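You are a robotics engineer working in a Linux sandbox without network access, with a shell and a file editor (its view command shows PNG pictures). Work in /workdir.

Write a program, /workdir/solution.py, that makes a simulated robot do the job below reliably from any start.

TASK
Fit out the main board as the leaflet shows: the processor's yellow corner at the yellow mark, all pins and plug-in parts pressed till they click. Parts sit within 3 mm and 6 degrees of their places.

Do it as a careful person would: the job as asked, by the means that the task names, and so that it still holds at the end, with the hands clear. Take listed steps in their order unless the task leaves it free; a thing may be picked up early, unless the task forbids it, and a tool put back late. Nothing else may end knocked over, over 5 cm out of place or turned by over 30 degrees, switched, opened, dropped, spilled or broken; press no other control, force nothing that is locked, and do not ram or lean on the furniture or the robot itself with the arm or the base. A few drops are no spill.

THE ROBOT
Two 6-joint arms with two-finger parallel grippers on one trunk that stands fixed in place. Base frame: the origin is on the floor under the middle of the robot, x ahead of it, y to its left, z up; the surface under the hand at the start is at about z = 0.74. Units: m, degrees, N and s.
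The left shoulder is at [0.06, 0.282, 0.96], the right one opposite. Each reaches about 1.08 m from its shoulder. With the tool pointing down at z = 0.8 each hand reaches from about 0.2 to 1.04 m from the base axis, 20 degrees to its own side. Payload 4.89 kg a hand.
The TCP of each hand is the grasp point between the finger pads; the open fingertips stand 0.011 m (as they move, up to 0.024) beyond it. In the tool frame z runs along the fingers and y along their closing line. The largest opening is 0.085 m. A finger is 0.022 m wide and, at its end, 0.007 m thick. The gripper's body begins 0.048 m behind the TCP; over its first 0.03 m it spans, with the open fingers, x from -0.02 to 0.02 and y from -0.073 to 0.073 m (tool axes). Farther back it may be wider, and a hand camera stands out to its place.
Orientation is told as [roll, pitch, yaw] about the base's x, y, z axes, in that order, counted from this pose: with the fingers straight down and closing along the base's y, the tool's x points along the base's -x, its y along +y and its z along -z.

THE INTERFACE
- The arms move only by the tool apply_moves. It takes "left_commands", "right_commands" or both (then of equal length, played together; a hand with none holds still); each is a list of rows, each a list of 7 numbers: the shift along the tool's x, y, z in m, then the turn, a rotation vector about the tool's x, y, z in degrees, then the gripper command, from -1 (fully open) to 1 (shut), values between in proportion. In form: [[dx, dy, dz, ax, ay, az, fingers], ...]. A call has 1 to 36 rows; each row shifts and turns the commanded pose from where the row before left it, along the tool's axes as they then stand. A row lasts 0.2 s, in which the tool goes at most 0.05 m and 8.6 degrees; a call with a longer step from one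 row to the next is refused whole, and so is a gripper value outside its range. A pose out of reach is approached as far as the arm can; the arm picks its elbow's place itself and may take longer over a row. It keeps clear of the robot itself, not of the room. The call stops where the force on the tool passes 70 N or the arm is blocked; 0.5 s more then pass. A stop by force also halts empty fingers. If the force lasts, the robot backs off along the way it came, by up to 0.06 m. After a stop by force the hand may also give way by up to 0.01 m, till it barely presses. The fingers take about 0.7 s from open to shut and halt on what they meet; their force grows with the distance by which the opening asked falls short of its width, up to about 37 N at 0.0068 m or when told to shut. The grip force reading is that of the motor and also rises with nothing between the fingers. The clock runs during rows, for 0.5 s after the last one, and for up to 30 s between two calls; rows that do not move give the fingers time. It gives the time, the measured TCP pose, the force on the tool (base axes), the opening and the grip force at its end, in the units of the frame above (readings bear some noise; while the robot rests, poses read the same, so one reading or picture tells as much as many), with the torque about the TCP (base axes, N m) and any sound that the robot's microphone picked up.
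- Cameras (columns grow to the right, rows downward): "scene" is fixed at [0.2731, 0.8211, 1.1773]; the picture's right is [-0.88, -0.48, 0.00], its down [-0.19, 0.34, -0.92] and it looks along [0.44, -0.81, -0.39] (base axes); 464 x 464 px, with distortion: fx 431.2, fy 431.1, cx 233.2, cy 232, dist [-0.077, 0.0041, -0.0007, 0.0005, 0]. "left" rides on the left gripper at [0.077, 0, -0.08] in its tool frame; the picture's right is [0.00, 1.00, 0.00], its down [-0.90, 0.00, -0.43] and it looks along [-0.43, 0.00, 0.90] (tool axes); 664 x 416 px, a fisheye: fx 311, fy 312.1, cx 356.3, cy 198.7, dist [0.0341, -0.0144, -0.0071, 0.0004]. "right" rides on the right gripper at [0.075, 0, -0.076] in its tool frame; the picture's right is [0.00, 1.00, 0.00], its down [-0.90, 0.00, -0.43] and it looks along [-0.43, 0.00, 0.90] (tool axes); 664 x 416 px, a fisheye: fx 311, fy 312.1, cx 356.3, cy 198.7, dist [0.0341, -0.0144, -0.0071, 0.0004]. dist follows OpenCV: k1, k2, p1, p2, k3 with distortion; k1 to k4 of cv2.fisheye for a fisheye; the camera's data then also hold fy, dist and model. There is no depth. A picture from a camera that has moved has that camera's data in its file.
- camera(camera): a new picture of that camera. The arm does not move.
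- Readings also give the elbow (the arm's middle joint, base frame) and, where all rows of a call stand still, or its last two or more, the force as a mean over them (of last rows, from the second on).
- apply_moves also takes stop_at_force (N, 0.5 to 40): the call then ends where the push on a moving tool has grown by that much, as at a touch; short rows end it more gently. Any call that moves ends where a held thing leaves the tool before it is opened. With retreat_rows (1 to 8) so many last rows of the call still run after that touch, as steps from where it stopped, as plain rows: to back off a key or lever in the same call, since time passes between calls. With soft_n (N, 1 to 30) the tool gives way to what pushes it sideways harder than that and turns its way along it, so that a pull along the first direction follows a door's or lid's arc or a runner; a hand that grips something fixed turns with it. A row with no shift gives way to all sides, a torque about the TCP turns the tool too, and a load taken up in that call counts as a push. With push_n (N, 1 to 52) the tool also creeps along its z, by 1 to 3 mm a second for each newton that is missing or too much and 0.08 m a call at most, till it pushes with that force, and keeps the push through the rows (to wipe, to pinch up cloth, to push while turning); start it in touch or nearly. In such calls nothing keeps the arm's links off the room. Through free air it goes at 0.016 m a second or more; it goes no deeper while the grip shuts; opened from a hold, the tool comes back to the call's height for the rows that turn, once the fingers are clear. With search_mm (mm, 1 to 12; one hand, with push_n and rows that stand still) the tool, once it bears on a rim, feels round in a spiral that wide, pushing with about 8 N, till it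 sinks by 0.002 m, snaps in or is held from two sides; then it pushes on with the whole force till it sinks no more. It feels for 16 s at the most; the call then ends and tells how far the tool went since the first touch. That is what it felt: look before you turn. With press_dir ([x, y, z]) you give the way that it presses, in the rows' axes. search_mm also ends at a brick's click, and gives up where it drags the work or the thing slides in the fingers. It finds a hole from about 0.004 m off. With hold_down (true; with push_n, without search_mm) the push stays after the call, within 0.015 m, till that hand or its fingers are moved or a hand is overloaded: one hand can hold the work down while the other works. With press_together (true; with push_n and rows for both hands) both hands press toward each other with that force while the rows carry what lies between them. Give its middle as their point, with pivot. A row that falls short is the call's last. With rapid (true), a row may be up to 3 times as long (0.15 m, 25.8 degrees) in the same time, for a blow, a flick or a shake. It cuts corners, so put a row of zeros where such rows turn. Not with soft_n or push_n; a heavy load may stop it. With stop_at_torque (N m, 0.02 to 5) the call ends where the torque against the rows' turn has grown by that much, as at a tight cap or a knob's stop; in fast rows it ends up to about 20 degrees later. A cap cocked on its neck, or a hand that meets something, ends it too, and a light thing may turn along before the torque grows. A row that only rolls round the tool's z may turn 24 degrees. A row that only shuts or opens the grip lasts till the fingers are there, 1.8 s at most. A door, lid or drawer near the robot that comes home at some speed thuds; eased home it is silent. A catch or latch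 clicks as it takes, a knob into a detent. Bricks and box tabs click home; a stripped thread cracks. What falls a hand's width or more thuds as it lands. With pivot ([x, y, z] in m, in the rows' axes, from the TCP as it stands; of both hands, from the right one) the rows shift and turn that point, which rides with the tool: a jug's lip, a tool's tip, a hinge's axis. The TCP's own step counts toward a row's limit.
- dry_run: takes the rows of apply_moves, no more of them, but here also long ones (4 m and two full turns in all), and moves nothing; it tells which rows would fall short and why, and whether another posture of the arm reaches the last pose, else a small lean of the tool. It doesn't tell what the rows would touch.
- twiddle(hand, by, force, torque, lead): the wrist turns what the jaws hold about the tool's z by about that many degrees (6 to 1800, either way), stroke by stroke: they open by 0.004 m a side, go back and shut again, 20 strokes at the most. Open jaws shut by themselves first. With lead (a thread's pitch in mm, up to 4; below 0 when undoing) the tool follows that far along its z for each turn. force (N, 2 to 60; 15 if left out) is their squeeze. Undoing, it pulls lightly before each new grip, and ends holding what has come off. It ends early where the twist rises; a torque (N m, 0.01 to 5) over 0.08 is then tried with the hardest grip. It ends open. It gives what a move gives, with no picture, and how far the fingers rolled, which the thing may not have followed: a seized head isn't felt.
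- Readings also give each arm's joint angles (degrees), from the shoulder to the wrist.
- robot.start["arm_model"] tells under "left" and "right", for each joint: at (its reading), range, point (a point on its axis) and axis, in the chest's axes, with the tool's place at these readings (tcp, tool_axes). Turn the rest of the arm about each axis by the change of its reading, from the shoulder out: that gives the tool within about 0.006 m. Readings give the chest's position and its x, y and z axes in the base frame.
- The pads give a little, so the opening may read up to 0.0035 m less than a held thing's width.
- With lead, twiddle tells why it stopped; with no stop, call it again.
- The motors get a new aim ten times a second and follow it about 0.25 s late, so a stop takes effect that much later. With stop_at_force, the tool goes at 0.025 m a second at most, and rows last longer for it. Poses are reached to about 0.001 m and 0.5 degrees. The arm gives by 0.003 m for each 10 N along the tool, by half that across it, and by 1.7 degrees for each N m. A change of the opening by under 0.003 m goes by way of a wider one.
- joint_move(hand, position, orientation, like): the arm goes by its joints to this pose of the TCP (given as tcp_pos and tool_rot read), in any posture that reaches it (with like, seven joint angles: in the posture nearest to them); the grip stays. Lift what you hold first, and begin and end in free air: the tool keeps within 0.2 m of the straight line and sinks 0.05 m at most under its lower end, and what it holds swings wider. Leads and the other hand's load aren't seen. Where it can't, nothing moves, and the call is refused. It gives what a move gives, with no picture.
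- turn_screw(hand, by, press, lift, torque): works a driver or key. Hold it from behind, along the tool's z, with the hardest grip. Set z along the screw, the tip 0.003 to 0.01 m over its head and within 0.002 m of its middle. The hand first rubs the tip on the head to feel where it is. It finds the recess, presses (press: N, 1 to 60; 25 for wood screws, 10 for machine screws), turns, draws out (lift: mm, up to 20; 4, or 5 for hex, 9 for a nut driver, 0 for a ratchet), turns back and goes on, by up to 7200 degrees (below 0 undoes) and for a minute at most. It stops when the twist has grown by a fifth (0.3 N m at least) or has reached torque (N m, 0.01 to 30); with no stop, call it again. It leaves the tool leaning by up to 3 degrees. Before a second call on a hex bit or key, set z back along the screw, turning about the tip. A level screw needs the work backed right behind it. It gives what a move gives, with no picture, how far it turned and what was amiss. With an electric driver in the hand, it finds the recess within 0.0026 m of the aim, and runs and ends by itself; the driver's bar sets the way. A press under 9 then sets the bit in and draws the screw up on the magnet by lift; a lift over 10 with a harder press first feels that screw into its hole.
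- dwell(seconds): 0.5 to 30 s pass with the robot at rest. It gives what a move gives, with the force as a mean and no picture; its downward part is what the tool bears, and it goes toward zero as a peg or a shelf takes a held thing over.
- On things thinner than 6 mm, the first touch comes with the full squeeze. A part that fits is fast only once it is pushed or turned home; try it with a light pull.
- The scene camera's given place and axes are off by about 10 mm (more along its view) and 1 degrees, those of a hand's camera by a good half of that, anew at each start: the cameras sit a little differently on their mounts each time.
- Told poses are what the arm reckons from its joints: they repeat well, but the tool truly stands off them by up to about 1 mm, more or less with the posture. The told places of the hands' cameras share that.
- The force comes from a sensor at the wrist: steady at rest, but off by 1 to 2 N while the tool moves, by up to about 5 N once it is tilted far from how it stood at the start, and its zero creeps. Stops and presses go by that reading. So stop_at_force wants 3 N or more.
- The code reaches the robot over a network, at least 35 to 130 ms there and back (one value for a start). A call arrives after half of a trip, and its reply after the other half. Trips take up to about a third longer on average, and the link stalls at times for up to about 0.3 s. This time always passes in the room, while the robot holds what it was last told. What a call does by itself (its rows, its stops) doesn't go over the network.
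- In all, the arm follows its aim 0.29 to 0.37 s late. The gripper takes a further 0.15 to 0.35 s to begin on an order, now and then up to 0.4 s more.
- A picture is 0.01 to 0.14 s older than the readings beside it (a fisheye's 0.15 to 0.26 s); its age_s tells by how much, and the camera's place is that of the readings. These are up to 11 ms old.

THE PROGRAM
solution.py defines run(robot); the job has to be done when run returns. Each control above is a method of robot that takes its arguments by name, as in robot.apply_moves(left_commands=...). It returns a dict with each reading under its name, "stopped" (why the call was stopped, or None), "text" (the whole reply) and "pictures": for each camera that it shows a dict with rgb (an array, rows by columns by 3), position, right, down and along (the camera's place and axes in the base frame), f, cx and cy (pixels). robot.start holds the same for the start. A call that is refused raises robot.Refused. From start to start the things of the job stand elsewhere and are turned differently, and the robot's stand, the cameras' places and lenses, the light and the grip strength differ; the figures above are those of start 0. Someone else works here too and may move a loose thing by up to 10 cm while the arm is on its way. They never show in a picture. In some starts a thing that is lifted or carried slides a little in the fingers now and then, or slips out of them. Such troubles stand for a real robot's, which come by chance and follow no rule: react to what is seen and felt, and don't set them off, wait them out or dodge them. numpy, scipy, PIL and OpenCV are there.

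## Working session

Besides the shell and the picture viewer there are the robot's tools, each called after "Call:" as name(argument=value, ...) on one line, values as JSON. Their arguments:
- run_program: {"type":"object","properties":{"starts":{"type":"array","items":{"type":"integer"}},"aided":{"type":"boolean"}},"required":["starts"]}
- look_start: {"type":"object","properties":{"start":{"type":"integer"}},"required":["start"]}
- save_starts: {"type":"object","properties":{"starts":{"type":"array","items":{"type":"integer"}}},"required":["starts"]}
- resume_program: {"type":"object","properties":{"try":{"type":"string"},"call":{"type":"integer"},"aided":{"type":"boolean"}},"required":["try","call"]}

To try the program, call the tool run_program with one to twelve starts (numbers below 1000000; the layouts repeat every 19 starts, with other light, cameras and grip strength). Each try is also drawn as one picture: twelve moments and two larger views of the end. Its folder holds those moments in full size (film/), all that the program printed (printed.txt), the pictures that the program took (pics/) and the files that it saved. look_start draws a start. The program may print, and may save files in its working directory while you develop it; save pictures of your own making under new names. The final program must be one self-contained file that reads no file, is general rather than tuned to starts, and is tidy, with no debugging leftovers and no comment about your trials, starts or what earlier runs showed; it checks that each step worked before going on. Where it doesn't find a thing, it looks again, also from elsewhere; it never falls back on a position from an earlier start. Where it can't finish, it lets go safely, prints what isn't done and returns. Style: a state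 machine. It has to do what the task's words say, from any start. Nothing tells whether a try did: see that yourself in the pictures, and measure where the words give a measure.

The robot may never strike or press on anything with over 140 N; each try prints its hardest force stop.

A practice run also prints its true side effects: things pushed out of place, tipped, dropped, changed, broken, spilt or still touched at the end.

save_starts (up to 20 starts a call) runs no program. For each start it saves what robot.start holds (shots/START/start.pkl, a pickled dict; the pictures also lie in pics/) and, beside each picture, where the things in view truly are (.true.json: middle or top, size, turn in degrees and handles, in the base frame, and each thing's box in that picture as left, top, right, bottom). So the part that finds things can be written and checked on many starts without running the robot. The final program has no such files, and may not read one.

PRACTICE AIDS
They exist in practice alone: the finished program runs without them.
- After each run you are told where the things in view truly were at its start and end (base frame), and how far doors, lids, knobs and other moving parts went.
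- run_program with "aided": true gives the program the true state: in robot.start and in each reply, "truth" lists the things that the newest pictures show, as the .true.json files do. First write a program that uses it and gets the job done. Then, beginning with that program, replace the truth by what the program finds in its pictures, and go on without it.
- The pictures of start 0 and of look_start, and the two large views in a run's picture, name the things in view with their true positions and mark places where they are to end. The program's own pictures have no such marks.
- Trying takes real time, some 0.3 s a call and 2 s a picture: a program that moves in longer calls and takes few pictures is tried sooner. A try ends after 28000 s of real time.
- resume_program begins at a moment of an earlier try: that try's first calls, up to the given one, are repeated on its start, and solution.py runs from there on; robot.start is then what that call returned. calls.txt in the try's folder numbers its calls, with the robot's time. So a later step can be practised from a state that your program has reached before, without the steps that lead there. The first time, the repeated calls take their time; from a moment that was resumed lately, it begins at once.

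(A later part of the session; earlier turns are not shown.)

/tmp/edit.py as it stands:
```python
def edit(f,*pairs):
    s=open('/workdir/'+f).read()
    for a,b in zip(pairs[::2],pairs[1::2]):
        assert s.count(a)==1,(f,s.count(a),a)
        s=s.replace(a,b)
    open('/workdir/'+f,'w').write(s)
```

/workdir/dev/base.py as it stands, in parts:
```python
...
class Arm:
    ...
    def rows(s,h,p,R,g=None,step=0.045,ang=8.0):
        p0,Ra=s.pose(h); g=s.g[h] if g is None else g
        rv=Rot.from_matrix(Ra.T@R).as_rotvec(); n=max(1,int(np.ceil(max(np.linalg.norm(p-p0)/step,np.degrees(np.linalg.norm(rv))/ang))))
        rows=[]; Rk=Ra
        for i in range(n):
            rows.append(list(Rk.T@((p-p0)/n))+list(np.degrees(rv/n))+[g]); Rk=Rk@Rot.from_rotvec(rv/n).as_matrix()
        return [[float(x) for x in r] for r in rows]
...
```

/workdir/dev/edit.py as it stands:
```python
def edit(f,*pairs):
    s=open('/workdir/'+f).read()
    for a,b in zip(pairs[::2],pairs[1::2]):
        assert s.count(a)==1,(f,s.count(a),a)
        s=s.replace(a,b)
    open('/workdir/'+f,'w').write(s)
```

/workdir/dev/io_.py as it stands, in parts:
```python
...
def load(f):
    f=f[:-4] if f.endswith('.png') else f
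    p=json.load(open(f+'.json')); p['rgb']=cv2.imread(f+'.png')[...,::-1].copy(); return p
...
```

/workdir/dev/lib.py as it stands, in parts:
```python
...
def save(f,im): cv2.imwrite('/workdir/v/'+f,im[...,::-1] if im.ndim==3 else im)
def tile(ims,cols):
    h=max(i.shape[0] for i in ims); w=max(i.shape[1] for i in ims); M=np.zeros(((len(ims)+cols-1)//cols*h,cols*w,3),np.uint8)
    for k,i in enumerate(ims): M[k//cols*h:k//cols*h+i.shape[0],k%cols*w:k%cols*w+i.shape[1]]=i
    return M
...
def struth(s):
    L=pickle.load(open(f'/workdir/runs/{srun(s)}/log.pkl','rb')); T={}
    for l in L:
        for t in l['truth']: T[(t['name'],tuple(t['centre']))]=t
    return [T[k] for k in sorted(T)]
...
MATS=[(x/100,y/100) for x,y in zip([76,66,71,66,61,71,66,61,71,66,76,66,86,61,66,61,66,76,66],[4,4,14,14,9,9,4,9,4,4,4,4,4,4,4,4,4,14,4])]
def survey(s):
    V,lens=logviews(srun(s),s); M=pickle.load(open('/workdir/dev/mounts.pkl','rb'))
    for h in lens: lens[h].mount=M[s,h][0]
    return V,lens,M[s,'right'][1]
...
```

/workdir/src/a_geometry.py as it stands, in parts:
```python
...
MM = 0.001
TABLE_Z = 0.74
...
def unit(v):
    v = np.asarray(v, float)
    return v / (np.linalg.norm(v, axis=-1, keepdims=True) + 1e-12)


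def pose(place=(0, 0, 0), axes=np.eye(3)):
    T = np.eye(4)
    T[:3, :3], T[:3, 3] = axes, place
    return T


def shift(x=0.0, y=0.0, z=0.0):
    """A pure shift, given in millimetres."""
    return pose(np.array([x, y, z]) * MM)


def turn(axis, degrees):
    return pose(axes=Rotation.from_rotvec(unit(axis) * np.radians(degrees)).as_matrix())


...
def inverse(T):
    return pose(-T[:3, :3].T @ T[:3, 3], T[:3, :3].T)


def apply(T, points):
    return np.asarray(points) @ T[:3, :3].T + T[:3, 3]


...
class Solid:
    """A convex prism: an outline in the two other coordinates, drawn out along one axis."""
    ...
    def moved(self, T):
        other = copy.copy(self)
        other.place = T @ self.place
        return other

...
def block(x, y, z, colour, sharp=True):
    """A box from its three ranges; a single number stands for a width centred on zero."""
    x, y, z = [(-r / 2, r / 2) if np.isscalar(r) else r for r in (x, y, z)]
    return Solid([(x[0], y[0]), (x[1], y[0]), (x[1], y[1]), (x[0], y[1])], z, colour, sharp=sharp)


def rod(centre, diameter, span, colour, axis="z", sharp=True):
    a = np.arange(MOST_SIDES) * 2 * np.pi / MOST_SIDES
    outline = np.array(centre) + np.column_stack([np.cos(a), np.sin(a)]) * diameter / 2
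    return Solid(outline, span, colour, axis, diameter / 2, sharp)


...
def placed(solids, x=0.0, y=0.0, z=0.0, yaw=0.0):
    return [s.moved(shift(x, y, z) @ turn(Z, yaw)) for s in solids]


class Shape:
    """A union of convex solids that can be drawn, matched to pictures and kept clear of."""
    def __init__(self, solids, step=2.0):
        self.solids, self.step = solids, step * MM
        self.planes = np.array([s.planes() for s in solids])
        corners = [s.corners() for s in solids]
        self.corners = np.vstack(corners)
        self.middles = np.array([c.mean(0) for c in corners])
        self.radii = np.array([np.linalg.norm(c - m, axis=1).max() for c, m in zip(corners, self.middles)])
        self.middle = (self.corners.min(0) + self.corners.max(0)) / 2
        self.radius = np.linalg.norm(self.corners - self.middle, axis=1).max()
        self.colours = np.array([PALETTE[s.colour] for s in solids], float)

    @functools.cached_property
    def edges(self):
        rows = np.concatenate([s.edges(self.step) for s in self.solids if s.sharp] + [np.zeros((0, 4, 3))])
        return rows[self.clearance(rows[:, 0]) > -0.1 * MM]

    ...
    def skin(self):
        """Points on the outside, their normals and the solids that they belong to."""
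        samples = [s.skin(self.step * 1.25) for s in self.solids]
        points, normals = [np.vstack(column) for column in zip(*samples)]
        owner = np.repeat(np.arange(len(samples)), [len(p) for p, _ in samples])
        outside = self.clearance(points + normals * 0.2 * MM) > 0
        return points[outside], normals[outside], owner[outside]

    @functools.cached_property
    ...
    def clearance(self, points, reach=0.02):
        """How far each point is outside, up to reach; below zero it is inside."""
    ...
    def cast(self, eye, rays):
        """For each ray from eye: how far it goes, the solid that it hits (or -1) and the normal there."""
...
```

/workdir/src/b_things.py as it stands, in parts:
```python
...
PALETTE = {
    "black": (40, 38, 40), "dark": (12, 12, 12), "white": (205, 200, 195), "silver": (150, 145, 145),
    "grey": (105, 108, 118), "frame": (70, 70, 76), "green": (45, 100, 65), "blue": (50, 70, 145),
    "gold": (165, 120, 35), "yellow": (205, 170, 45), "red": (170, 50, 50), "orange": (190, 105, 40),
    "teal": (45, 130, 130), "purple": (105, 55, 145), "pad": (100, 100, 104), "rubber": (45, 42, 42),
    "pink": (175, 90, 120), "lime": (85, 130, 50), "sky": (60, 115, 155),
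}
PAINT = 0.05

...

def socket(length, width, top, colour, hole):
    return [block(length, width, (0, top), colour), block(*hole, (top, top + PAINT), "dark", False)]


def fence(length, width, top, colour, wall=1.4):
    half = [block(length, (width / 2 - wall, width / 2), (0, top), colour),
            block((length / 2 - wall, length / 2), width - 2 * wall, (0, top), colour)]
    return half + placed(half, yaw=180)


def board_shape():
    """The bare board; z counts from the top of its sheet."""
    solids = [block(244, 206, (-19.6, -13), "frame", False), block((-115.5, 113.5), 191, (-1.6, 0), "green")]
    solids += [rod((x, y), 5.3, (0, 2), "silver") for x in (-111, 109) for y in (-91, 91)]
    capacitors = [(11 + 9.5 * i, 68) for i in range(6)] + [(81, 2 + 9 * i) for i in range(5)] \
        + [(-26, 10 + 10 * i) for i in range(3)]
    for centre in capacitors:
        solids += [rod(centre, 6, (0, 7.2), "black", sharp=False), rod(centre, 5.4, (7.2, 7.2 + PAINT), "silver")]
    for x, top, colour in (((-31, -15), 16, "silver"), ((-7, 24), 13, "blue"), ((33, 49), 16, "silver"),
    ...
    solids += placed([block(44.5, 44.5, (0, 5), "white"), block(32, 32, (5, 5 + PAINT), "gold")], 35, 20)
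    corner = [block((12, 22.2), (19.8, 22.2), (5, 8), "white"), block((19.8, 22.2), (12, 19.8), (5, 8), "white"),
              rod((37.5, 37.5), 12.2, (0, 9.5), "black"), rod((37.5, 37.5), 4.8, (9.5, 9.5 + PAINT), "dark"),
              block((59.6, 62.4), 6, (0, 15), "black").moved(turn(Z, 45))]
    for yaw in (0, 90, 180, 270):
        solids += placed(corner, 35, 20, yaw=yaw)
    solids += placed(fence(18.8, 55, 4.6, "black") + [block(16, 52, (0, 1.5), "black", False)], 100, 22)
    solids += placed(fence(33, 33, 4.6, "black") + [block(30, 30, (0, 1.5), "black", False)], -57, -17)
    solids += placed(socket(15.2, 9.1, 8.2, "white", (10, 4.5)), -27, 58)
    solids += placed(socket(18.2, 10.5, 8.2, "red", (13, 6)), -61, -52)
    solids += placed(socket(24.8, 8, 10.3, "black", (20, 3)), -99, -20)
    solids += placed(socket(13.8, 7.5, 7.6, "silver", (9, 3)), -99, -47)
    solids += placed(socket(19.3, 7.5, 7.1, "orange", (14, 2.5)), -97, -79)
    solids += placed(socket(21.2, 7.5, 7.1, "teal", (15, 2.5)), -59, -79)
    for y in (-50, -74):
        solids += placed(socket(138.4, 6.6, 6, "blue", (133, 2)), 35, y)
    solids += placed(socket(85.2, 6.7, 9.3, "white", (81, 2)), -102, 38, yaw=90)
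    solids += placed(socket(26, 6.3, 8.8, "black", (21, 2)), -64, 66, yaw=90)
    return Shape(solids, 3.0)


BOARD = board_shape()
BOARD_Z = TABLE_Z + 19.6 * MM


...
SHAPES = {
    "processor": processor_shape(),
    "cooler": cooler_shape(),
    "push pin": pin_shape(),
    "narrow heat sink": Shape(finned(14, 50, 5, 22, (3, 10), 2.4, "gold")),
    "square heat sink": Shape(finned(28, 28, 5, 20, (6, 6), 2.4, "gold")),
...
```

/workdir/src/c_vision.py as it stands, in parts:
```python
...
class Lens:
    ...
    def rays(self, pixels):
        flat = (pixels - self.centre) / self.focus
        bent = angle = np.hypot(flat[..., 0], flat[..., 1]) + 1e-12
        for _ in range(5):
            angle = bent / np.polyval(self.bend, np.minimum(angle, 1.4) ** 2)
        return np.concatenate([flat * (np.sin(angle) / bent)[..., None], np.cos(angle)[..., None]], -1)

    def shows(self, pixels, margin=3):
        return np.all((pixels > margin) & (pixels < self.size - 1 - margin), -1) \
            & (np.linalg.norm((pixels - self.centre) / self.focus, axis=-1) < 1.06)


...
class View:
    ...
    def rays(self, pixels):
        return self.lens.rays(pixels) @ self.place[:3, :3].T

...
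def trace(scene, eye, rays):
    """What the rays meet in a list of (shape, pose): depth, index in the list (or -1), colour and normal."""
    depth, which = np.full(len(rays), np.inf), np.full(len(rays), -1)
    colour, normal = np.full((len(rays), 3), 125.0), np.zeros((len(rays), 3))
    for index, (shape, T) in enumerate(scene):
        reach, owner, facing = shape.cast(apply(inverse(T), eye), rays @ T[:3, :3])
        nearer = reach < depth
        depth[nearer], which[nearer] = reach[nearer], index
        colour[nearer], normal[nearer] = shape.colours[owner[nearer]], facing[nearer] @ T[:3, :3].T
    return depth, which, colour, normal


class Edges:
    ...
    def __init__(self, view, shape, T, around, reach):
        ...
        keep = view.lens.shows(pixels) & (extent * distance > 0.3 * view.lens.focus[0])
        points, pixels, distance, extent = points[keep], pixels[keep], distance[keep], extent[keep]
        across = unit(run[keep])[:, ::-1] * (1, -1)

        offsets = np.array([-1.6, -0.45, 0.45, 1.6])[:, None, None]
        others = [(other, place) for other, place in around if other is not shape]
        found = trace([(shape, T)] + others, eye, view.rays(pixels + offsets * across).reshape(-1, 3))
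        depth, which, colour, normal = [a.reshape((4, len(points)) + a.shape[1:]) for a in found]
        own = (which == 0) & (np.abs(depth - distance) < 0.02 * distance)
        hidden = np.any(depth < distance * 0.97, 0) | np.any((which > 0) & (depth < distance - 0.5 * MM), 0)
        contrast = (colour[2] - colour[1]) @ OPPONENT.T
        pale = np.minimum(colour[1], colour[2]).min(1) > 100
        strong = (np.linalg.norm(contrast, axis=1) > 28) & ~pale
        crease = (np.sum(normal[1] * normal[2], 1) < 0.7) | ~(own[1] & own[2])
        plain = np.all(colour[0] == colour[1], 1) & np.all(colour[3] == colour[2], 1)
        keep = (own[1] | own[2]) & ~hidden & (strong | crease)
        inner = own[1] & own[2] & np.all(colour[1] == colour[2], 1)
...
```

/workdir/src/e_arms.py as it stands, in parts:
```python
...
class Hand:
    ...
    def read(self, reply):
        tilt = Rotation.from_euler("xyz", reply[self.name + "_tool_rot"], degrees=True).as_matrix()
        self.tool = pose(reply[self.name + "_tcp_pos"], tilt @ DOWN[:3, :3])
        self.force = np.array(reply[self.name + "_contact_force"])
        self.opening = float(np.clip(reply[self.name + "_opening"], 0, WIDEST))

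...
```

View /workdir/v/o.png

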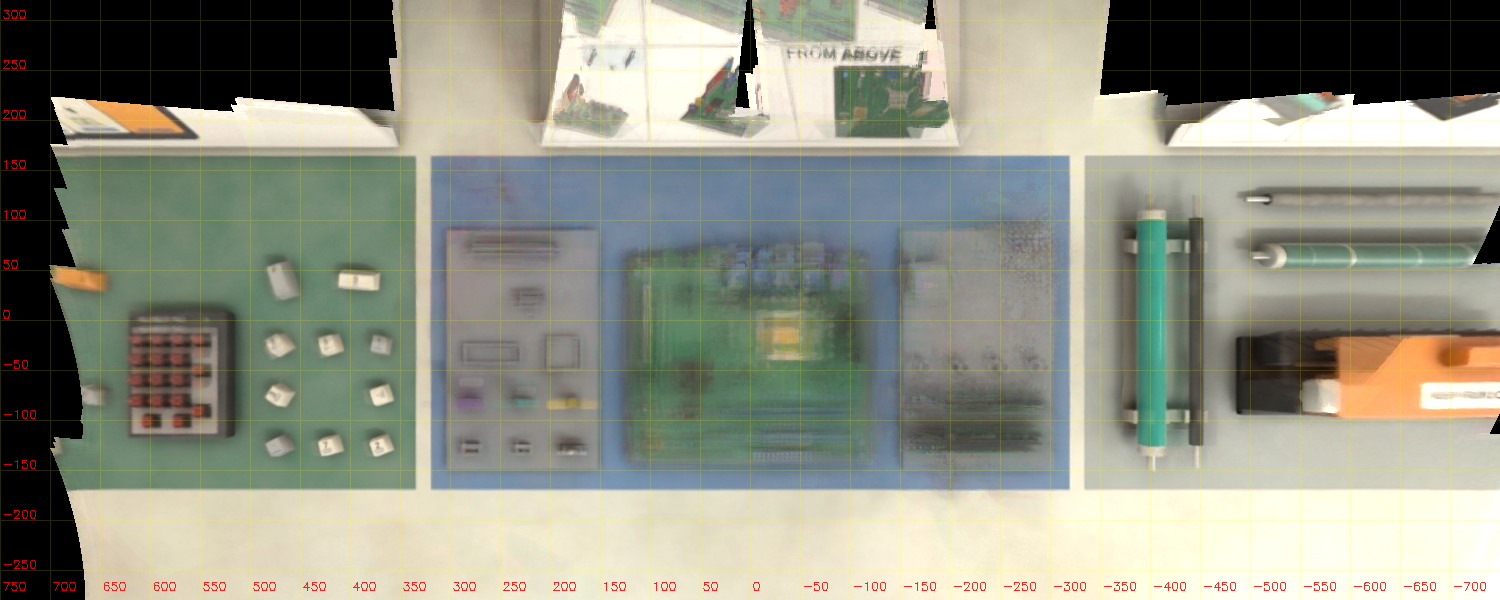

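View /workdir/v/m.png

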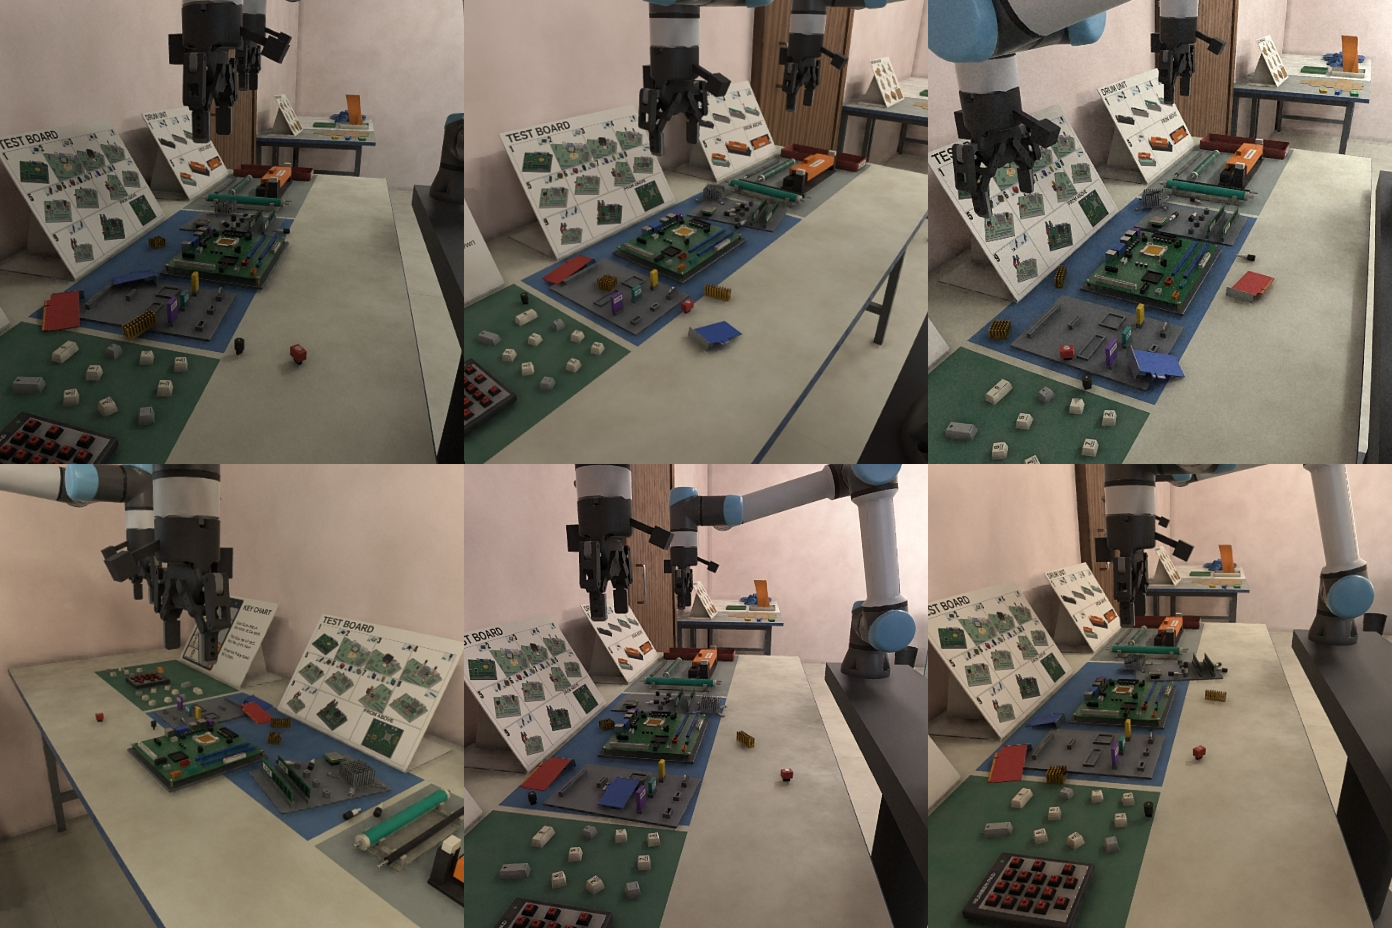

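```bash
cd /workdir && cat > /tmp/e.py <<'E'
exec(open('/workdir/dev/edit.py').read())
edit('src/a_geometry.py',
'''        self.colours = np.array([PALETTE[s.colour] for s in solids], float)
''','''        self.colours = np.array([COLOUR_INDEX[s.colour] for s in solids])
''',
'''        outside = self.clearance(points + normals * 0.2 * MM) > 0
        return points[outside], normals[outside], owner[outside]
''','''        for distance in (0.2, 2, 4):
            bare = self.clearance(points + normals * distance * MM, MM) > 0
            points, normals, owner = points[bare], normals[bare], owner[bare]
        order = np.random.default_rng(0).permutation(len(points))
        return points[order], normals[order], self.colours[owner[order]]
''','''"""Points on the outside, their normals and the solids that they belong to."""''','''"""Points on the outside in no order, with their normals and colours."""''',
'''        return rows[self.clearance(rows[:, 0]) > -0.1 * MM]''','''        return rows[self.clearance(rows[:, 0], MM) > -0.1 * MM]''')
edit('src/c_vision.py',
'''    colour, normal = np.full((len(rays), 3), 125.0), np.zeros((len(rays), 3))
    for index, (shape, T) in enumerate(scene):
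        reach, owner, facing = shape.cast(apply(inverse(T), eye), rays @ T[:3, :3])
        nearer = reach < depth
        depth[nearer], which[nearer] = reach[nearer], index
        colour[nearer], normal[nearer] = shape.colours[owner[nearer]], facing[nearer] @ T[:3, :3].T
''','''    colour, normal = np.full(len(rays), COLOUR_INDEX["any"]), np.zeros((len(rays), 3))
    for index, (shape, T) in enumerate(scene):
        to_middle = apply(T, shape.middle) - eye
        near = np.nonzero(to_middle @ to_middle - np.maximum(rays @ to_middle, 0) ** 2 < shape.radius ** 2)[0]
        if len(near):
            reach, owner, facing = shape.cast(apply(inverse(T), eye), rays[near] @ T[:3, :3])
            nearer = reach < depth[near]
            near = near[nearer]
            depth[near], which[near] = reach[nearer], index
            colour[near], normal[near] = shape.colours[owner[nearer]], facing[nearer] @ T[:3, :3].T
''',
'''        own = (which == 0)''','''        colour = COLOURS[colour]
        own = (which == 0)''')
edit('src/b_things.py',
'''    "pink": (175, 90, 120), "lime": (85, 130, 50), "sky": (60, 115, 155),
}
''','''    "pink": (175, 90, 120), "lime": (85, 130, 50), "sky": (60, 115, 155), "any": (125, 125, 125),
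    "table": (170, 168, 150), "blue mat": (72, 98, 132), "green mat": (72, 102, 78), "grey mat": (138, 142, 134),
}
COLOURS = np.array(list(PALETTE.values()), float)
COLOUR_INDEX = {name: index for index, name in enumerate(PALETTE)}
''',
'''def board_shape():''','''SOCKETS = {
    "buzzer": (15.2, 9.1, 8.2, "white", (10, 4.5)), "switch": (18.2, 10.5, 8.2, "red", (13, 6)),
    "coin cell": (24.8, 8, 10.3, "black", (20, 3)), "boot stick": (13.8, 7.5, 7.6, "silver", (9, 3)),
    "disk module": (19.3, 7.5, 7.1, "orange", (14, 2.5)), "security module": (21.2, 7.5, 7.1, "teal", (15, 2.5)),
    "memory card": (138.4, 6.6, 6, "blue", (133, 2)), "sound card": (6.7, 85.2, 9.3, "white", (2, 81)),
    "network card": (6.3, 26, 8.8, "black", (2, 21)),
}

# The leaflet's steps in their order: the part and where its foot ends up on the board.
STEPS = [
    ("processor", (35, 20, 5)), ("cooler", (35, 20, 9.7)),
    ("push pin", (-2.5, -17.5, 0.7)), ("push pin", (72.5, 57.5, 0.7)),
    ("push pin", (72.5, -17.5, 0.7)), ("push pin", (-2.5, 57.5, 0.7)),
    ("narrow heat sink", (100, 22, 1.7)), ("square heat sink", (-57, -17, 1.7)),
    ("switch", (-61, -52, 0.8)), ("buzzer", (-27, 58, 1.0)), ("coin cell", (-99, -20, 0.6)),
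    ("disk module", (-97, -79, 0.7)), ("boot stick", (-99, -47, 0.7)), ("security module", (-59, -79, 0.7)),
    ("memory card", (35, -50, 0.9)), ("memory card", (35, -74, 0.9)),
    ("sound card", (-102, 38, 0.7)), ("network card", (-64, 66, 0.7)),
]


def board_shape():''',
'''def socket(length, width, top, colour, hole):
    return [block(length, width, (0, top), colour), block(*hole, (top, top + PAINT), "dark", False)]
''','''def socket(name, colour=None):
    length, width, top, own_colour, hole = SOCKETS[name]
    return [block(length, width, (0, top), colour or own_colour), block(*hole, (top, top + PAINT), "dark", False)]
''')
s=open('/workdir/src/b_things.py').read()
a=s.index('    solids += placed(socket(15.2'); b=s.index('    return Shape(solids, 3.0)\n\n\nBOARD =')
s=s[:a]+'''    for name, (x, y, _) in STEPS:
        if name in SOCKETS:
            solids += placed(socket(name), x, y)
'''+s[b:]
s=s.replace('''BOARD = board_shape()
BOARD_Z = TABLE_Z + 19.6 * MM
''','''def tray_shape(holders, extras):
    """A tray with its holders; z counts from the top of its plate."""
    solids = [s for name, (x, y, _), yaw in holders if name in SOCKETS for s in placed(socket(name, "grey"), x, y, yaw=yaw)]
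    return Shape([block(150, 240, (-4, 0), "grey")] + solids + extras, 3.0)


def room_shape():
    """The bench with its mats and the other people's work; the origin is the middle of the blue mat."""
    solids = [block((-470, 450), 2400, (-30, 0), "table", False), block(334, 640, (0, 0.2), "blue mat"),
              block(334, (335, 900), (0, 0.2), "green mat"), block(334, (-1000, -335), (0, 0.2), "grey mat"),
              block((-116, 16), (515, 625), (0, 25), "any", False), block((-146, 124), (-452, -368), (0, 14), "any", False),
              block((-132, 116), (-452, -384), (14, 40), "any", False),
              block((-100, 135), (-900, -485), (0, 75), "any", False)]
    key_caps = [(x, y) for x in (-122, -72, -22) for y in (372, 422, 472)] + [(43, 382), (43, 402), (34, 468), (52, 470)]
    solids += [rod(centre, 27, (0, 13), "any", sharp=False) for centre in key_caps]
    solids += [Solid([(170, 0), (330, 0), (330, 275)], span, "any", "y", sharp=False) for span in ((340, 700), (-800, -400))]
    return Shape(solids, 12.0)


def leaflet_shape():
    """The leaflet on its stand; the origin is the middle of its foot."""
    sheet = [block((0, 3), 420, (0, 297), "white"), block((-PAINT, 0), 390, (18, 285), "any", False)]
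    return Shape([s.moved(turn(Y, 30)) for s in sheet], 8.0)


# Where the parts are kept on each tray: the part, the place of its foot and its turn.
HOLDERS = [
    [("switch", (-50, -97, 1.5), 0), ("buzzer", (0, -97, 1.5), 0), ("coin cell", (50, -97, 1.5), 0),
     ("disk module", (-50, -52, 1.5), 0), ("security module", (0, -52, 1.5), 0), ("boot stick", (50, -52, 1.5), 0),
     ("network card", (9, 49, 1.5), 90), ("sound card", (-7, 100, 1.5), 90)],
    [("memory card", (-0.5, -94.5, 1.5), 0), ("memory card", (-0.5, -59.5, 1.5), 0), ("processor", (-52.3, 67.5, 13), 90)]
    + [("push pin", (x, -17.5, 1), 0) for x in (-57, -19, 19, 57)],
]
TRAYS = [
    tray_shape(HOLDERS[0], placed(fence(55, 18.8, 4.6, "grey"), -30, -5) + placed(fence(33, 33, 4.6, "grey"), 40, -5)),
    tray_shape(HOLDERS[1], placed([block(22, 22, (0, 13), "grey", False)], -52.3, 67.5)
               + [s for x in (-57, -19, 19, 57) for s in (rod((x, -17.5), 13.5, (0, 12), "grey"),
                                                          rod((x, -17.5), 4.8, (12, 12 + PAINT), "dark"))]),
]
BOARD, ROOM, LEAFLET = board_shape(), room_shape(), leaflet_shape()
BOARD_Z = TABLE_Z + 19.6 * MM
''')
open('/workdir/src/b_things.py','w').write(s)
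E
python3 /tmp/e.py; cat > /tmp/a.py <<'E'
exec(open('/workdir/dev/lib.py').read())
def render(v,scene,stride=2):
    g=np.dstack(np.meshgrid(np.arange(0,664,stride),np.arange(0,416,stride))).astype(float)
    t=time.time(); d,w,c,n=trace(scene+v.hands,v.eye,v.rays(g).reshape(-1,3)); print('%.2f'%(time.time()-t))
    im=(COLOURS[c]*(0.7+0.3*np.abs(n@unit([.2,.3,1])))[:,None]).reshape(g.shape[:2]+(3,)).astype(np.uint8)
    return cv2.resize(im,(664,416),interpolation=cv2.INTER_NEAREST)
s=1
V,lens,B=survey(s); M=pose((MATS[s][0]-.003,MATS[s][1],TABLE_Z))
sc=[(ROOM,M),(LEAFLET,M@shift(178)),(BOARD,B),(TRAYS[0],pose((.638,.266,.744))@turn(Z,-90)),(TRAYS[1],pose((.635,-.183,.744))@turn(Z,-90))]
ims=[]
for v in (V[2],V[6],V[9]):
    r=render(v,sc); e=cv2.Canny(r,30,60)>0; im=v.rgb.copy(); im[e]=(255,0,255); ims+=[im,r]
save('o.png',tile(ims,2))
E
python3 /tmp/a.py
```

```text
0.34
0.28
0.26
```

View /workdir/v/o.png

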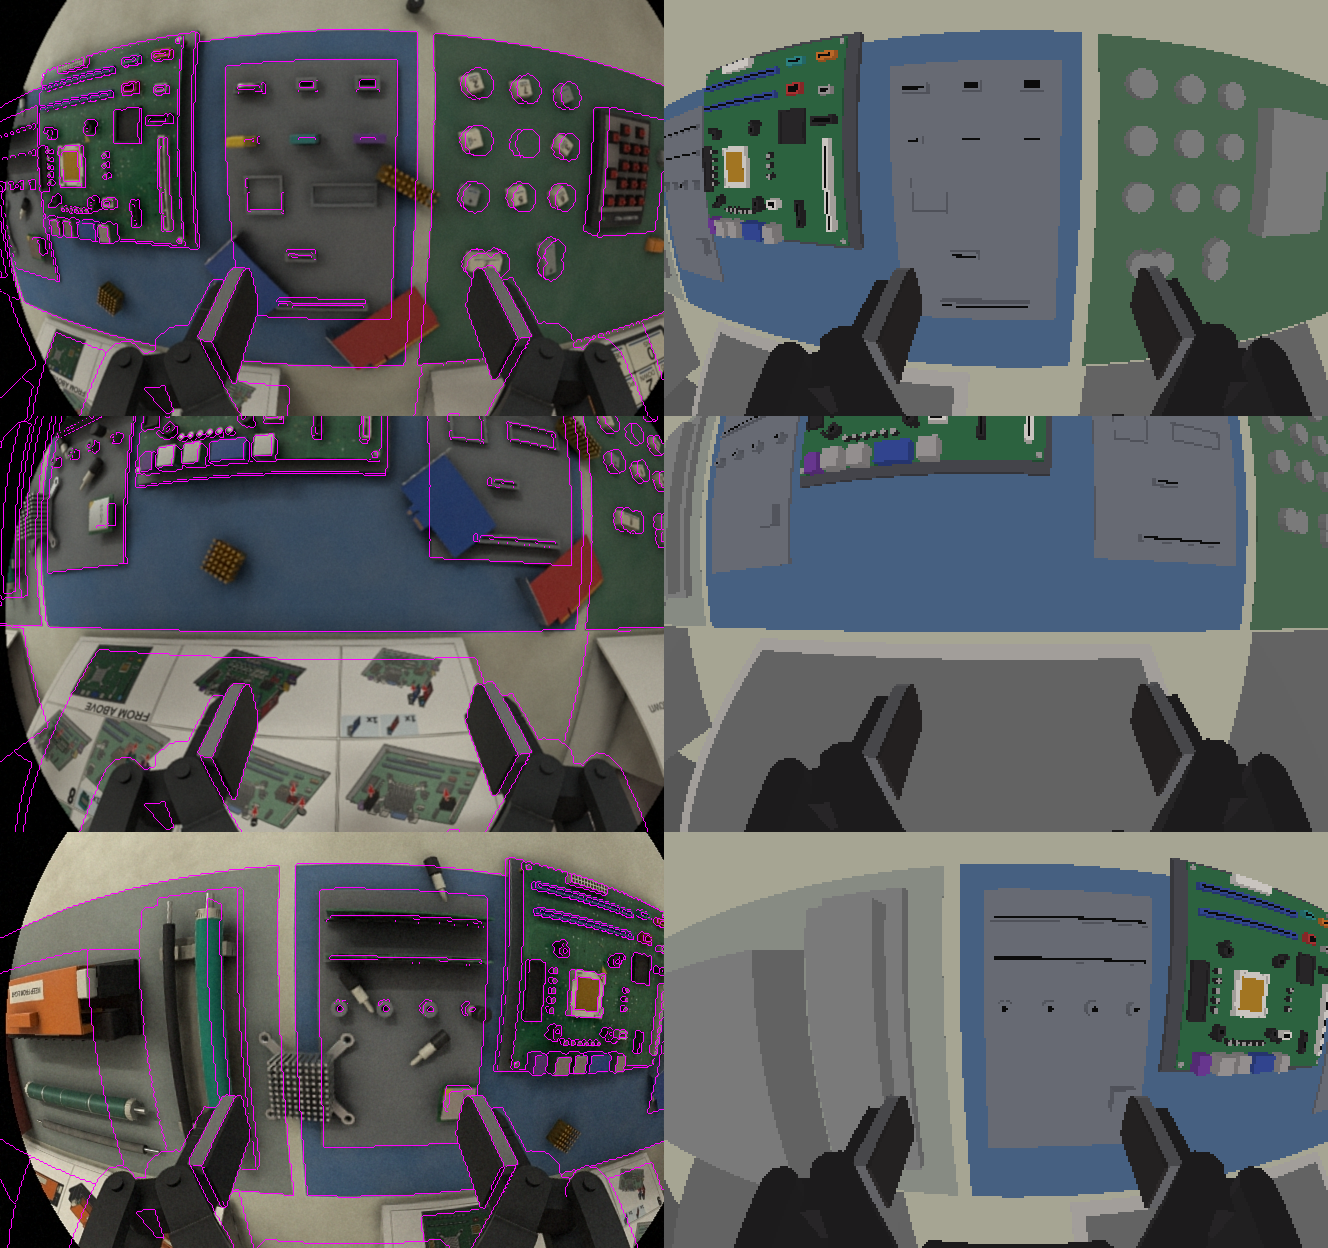

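```bash
cd /workdir && cat >> dev/lib.py <<'E'
def truescene(s,V,B):
    tr=struth(s); g=lambda n:[t for t in tr if t['name']==n]
    M=pose((MATS[s][0]-.003,MATS[s][1],TABLE_Z))
    a=g('security module')[0]; m=g('memory card')[0]; p=g('processor')[0]
    T1=pose((*a['centre'][:2],0.744))@turn(Z,a['yaw'])@shift(0,52); T2=pose((*p['centre'][:2],0.744))@turn(Z,m['yaw'])@shift(52.3,-67.5)
    sc=[(ROOM,M),(LEAFLET,M@shift(178)),(BOARD,B),(TRAYS[0],T1),(TRAYS[1],T2)]
    for T,H in ((T1,HOLDERS[0][2:6]),(T2,HOLDERS[1][:3])):
        sc+=[(SHAPES[n],T@shift(*p)@turn(Z,y)) for n,p,y in H]
    return sc
E
cat > /tmp/a.py <<'E'
exec(open('/workdir/dev/lib.py').read())
F=np.array([[1/3,1/3,1/3],[1,-1,0],[.5,.5,-1]])
g=np.dstack(np.meshgrid(np.arange(0,664,3),np.arange(0,416,3))).astype(float)
D=[]
for s in range(19):
    V,lens,B=survey(s); sc=truescene(s,V,B)
    for k in (0,1,2,3,8,9,12,15):
        v=V[k]; d,w,c,n=trace(sc+v.hands,v.eye,v.rays(g).reshape(-1,3)); c=c.reshape(g.shape[:2]).astype(np.uint8)
        ok=(cv2.erode(c,np.ones((3,3)))==cv2.dilate(c,np.ones((3,3))))&v.lens.shows(g)
        rgb=cv2.GaussianBlur(v.rgb,(0,0),0.8)[::3,::3]
        D.append((s,k,c[ok],rgb[ok],w.reshape(ok.shape)[ok],g[ok]))
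pickle.dump(D,open('/tmp/cols.pkl','wb'))
E
python3 /tmp/a.py; cat > /tmp/b.py <<'E'
exec(open('/workdir/dev/lib.py').read())
F=np.array([[1/3,1/3,1/3],[1,-1,0],[.5,.5,-1]])
D=pickle.load(open('/tmp/cols.pkl','rb')); names=list(PALETTE); O=10
P=np.log(COLOURS+O); ref=[COLOUR_INDEX[n] for n in('table','blue mat','green mat','grey mat','grey','green')]
for it in range(4):
    A=[];C=[];G=[]
    for s,k,c,rgb,w,px in D:
        m=np.isin(c,ref); gain=np.median(np.log(rgb[m]+float(O))-P[c[m]],0); G.append(gain)
        A.append(np.log(rgb*np.exp(-gain)+O)); C.append(c)
    A=np.vstack(A); C=np.concatenate(C)
    for i in np.unique(C): P[i]=np.median(A[C==i],0)
    P+=np.log(np.array([170,168,150.])+O)-P[COLOUR_INDEX['table']]
for i in np.unique(C):
    f=(A[C==i]-P[i])@F.T; print('%-10s'%names[i],(C==i).sum(),np.round(np.exp(P[i])-O),'chroma',(F@P[i])[1:],'b',np.percentile(f[:,0],[2,10,90,98]),'c1',np.percentile(f[:,1],[5,95]),'c2',np.percentile(f[:,2],[5,95]))
G=np.array(G)@F.T
for s in range(0,19,2): print(s,G[s*8:s*8+8].T.round(2).tolist())
E
python3 /tmp/b.py
```

```text
black      400879 [40. 40. 39.] chroma [0.   0.03] b [-0.82 -0.56  0.38  1.18] c1 [-0.07  0.08] c2 [-0.05  0.1 ]
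dark       245 [25.  7.  5.] chroma [0.72 0.47] b [-0.33 -0.21  0.55  0.83] c1 [-0.71  0.26] c2 [-0.42  0.2 ]
white      36933 [158. 155. 143.] chroma [0.02 0.08] b [-0.98 -0.57  0.17  0.25] c1 [-0.03  0.04] c2 [-0.03  0.08]
silver     16780 [139. 129. 119.] chroma [0.07 0.11] b [-1.48 -1.26  0.15  0.2 ] c1 [-0.7   0.03] c2 [-0.09  0.04]
grey       400692 [80. 80. 80.] chroma [-0. -0.] b [-0.91 -0.46  0.17  0.27] c1 [-0.03  0.04] c2 [-0.02  0.07]
frame      15147 [48. 49. 48.] chroma [-0.03  0.  ] b [-0.58 -0.34  0.25  0.46] c1 [-0.04  0.04] c2 [-0.06  0.07]
green      376250 [47. 75. 54.] chroma [-0.41  0.08] b [-0.46 -0.25  0.16  0.3 ] c1 [-0.3   0.17] c2 [-0.07  0.06]
blue       8539 [ 51.  68. 113.] chroma [-0.24 -0.57] b [-0.77 -0.49  0.12  0.18] c1 [-0.22  0.05] c2 [-0.16  0.07]
gold       15416 [149. 108.  32.] chroma [0.3  1.19] b [-0.2  -0.12  0.09  0.2 ] c1 [-0.05  0.04] c2 [-0.1   0.08]
yellow     1467 [147. 121.  32.] chroma [0.18 1.22] b [-0.34 -0.25  0.24  0.3 ] c1 [-0.02  0.03] c2 [-0.31  0.21]
red        102 [74. 24. 18.] chroma [0.89 0.66] b [-0.54 -0.27  0.41  0.57] c1 [-0.25  0.15] c2 [-0.18  0.16]
orange     63 [101.  53.  21.] chroma [0.57 1.  ] b [-0.57 -0.38  0.26  0.33] c1 [-0.21  0.05] c2 [-0.33  0.27]
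teal       559 [47. 98. 94.] chroma [-0.63 -0.28] b [-0.9  -0.47  0.12  0.15] c1 [-0.21  0.12] c2 [-0.08  0.08]
purple     3878 [ 86.  57. 109.] chroma [ 0.35 -0.39] b [-0.98 -0.45  0.11  0.17] c1 [-0.1   0.07] c2 [-0.1   0.06]
pad        14580 [108. 108. 106.] chroma [-0.    0.02] b [-1.39 -0.98  0.08  0.13] c1 [-0.02  0.04] c2 [-0.02  0.05]
rubber     71432 [33. 33. 32.] chroma [0.01 0.04] b [-0.27 -0.18  0.17  0.22] c1 [-0.04  0.05] c2 [-0.04  0.07]
any        251308 [80. 89. 78.] chroma [-0.09  0.07] b [-1.32 -0.74  0.65  0.85] c1 [-0.81  0.41] c2 [-0.38  0.24]
table      891518 [170. 168. 150.] chroma [0.01 0.11] b [-0.68 -0.14  0.11  0.18] c1 [-0.01  0.03] c2 [-0.02  0.04]
blue mat   488065 [ 63.  81. 103.] chroma [-0.22 -0.33] b [-0.55 -0.25  0.14  0.22] c1 [-0.05  0.22] c2 [-0.05  0.33]
green mat  132519 [60. 81. 66.] chroma [-0.26  0.05] b [-0.24 -0.12  0.08  0.16] c1 [-0.05  0.06] c2 [-0.02  0.04]
grey mat   45883 [118. 123. 116.] chroma [-0.03  0.04] b [-0.39 -0.24  0.16  0.2 ] c1 [-0.01  0.03] c2 [-0.02  0.03]
0 [[0.06, -0.02, 0.16, -0.02, 0.18, -0.02, 0.09, 0.01], [0.05, 0.01, 0.05, -0.01, 0.05, 0.01, 0.03, 0.02], [-0.01, -0.05, -0.02, -0.06, -0.02, -0.05, -0.01, -0.05]]
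2 [[-0.19, -0.15, -0.21, -0.18, -0.26, -0.13, -0.21, -0.05], [-0.02, 0.04, -0.01, 0.04, -0.03, 0.03, -0.06, 0.06], [-0.02, 0.08, -0.01, 0.08, -0.02, 0.09, -0.03, 0.08]]
4 [[0.08, -0.06, 0.08, -0.1, 0.02, -0.05, 0.07, -0.05], [0.03, 0.02, 0.03, -0.01, 0.03, 0.01, 0.04, 0.03], [0.03, 0.01, 0.03, 0.0, 0.02, 0.02, 0.03, 0.02]]
6 [[-0.03, -0.22, -0.11, -0.25, -0.02, -0.08, -0.08, -0.1], [0.03, 0.04, 0.03, 0.02, 0.02, 0.03, 0.04, 0.04], [0.02, 0.04, 0.02, 0.03, 0.01, 0.04, 0.02, 0.04]]
8 [[-0.24, -0.2, -0.19, -0.25, -0.15, -0.23, -0.12, -0.18], [0.08, 0.09, 0.07, 0.09, 0.08, 0.09, 0.08, 0.11], [0.08, 0.11, 0.08, 0.12, 0.07, 0.12, 0.08, 0.12]]
10 [[-0.05, -0.21, -0.06, -0.22, -0.0, -0.11, 0.0, -0.18], [0.05, 0.07, 0.06, 0.07, 0.06, 0.07, 0.03, 0.1], [0.06, 0.08, 0.06, 0.08, 0.05, 0.08, 0.05, 0.08]]
12 [[-0.15, -0.11, -0.12, -0.13, -0.11, -0.09, -0.01, -0.14], [0.0, 0.06, -0.0, 0.05, 0.0, 0.06, -0.02, 0.07], [0.03, 0.1, 0.02, 0.09, 0.02, 0.1, 0.01, 0.11]]
14 [[-0.02, -0.03, -0.05, 0.03, -0.01, 0.12, -0.04, 0.01], [-0.12, 0.05, -0.11, 0.03, -0.12, 0.03, -0.11, 0.05], [-0.1, 0.07, -0.09, 0.07, -0.1, 0.07, -0.1, 0.06]]
16 [[-0.09, -0.01, -0.09, -0.06, -0.07, 0.04, -0.06, -0.0], [0.07, 0.01, 0.07, -0.01, 0.07, 0.01, 0.07, 0.01], [0.09, 0.02, 0.1, 0.01, 0.1, 0.03, 0.09, 0.03]]
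18 [[-0.15, -0.14, -0.14, -0.26, -0.05, -0.1, -0.18, -0.06], [0.14, 0.09, 0.16, 0.09, 0.15, 0.1, 0.14, 0.13], [0.16, 0.09, 0.16, 0.09, 0.15, 0.1, 0.14, 0.09]]
```

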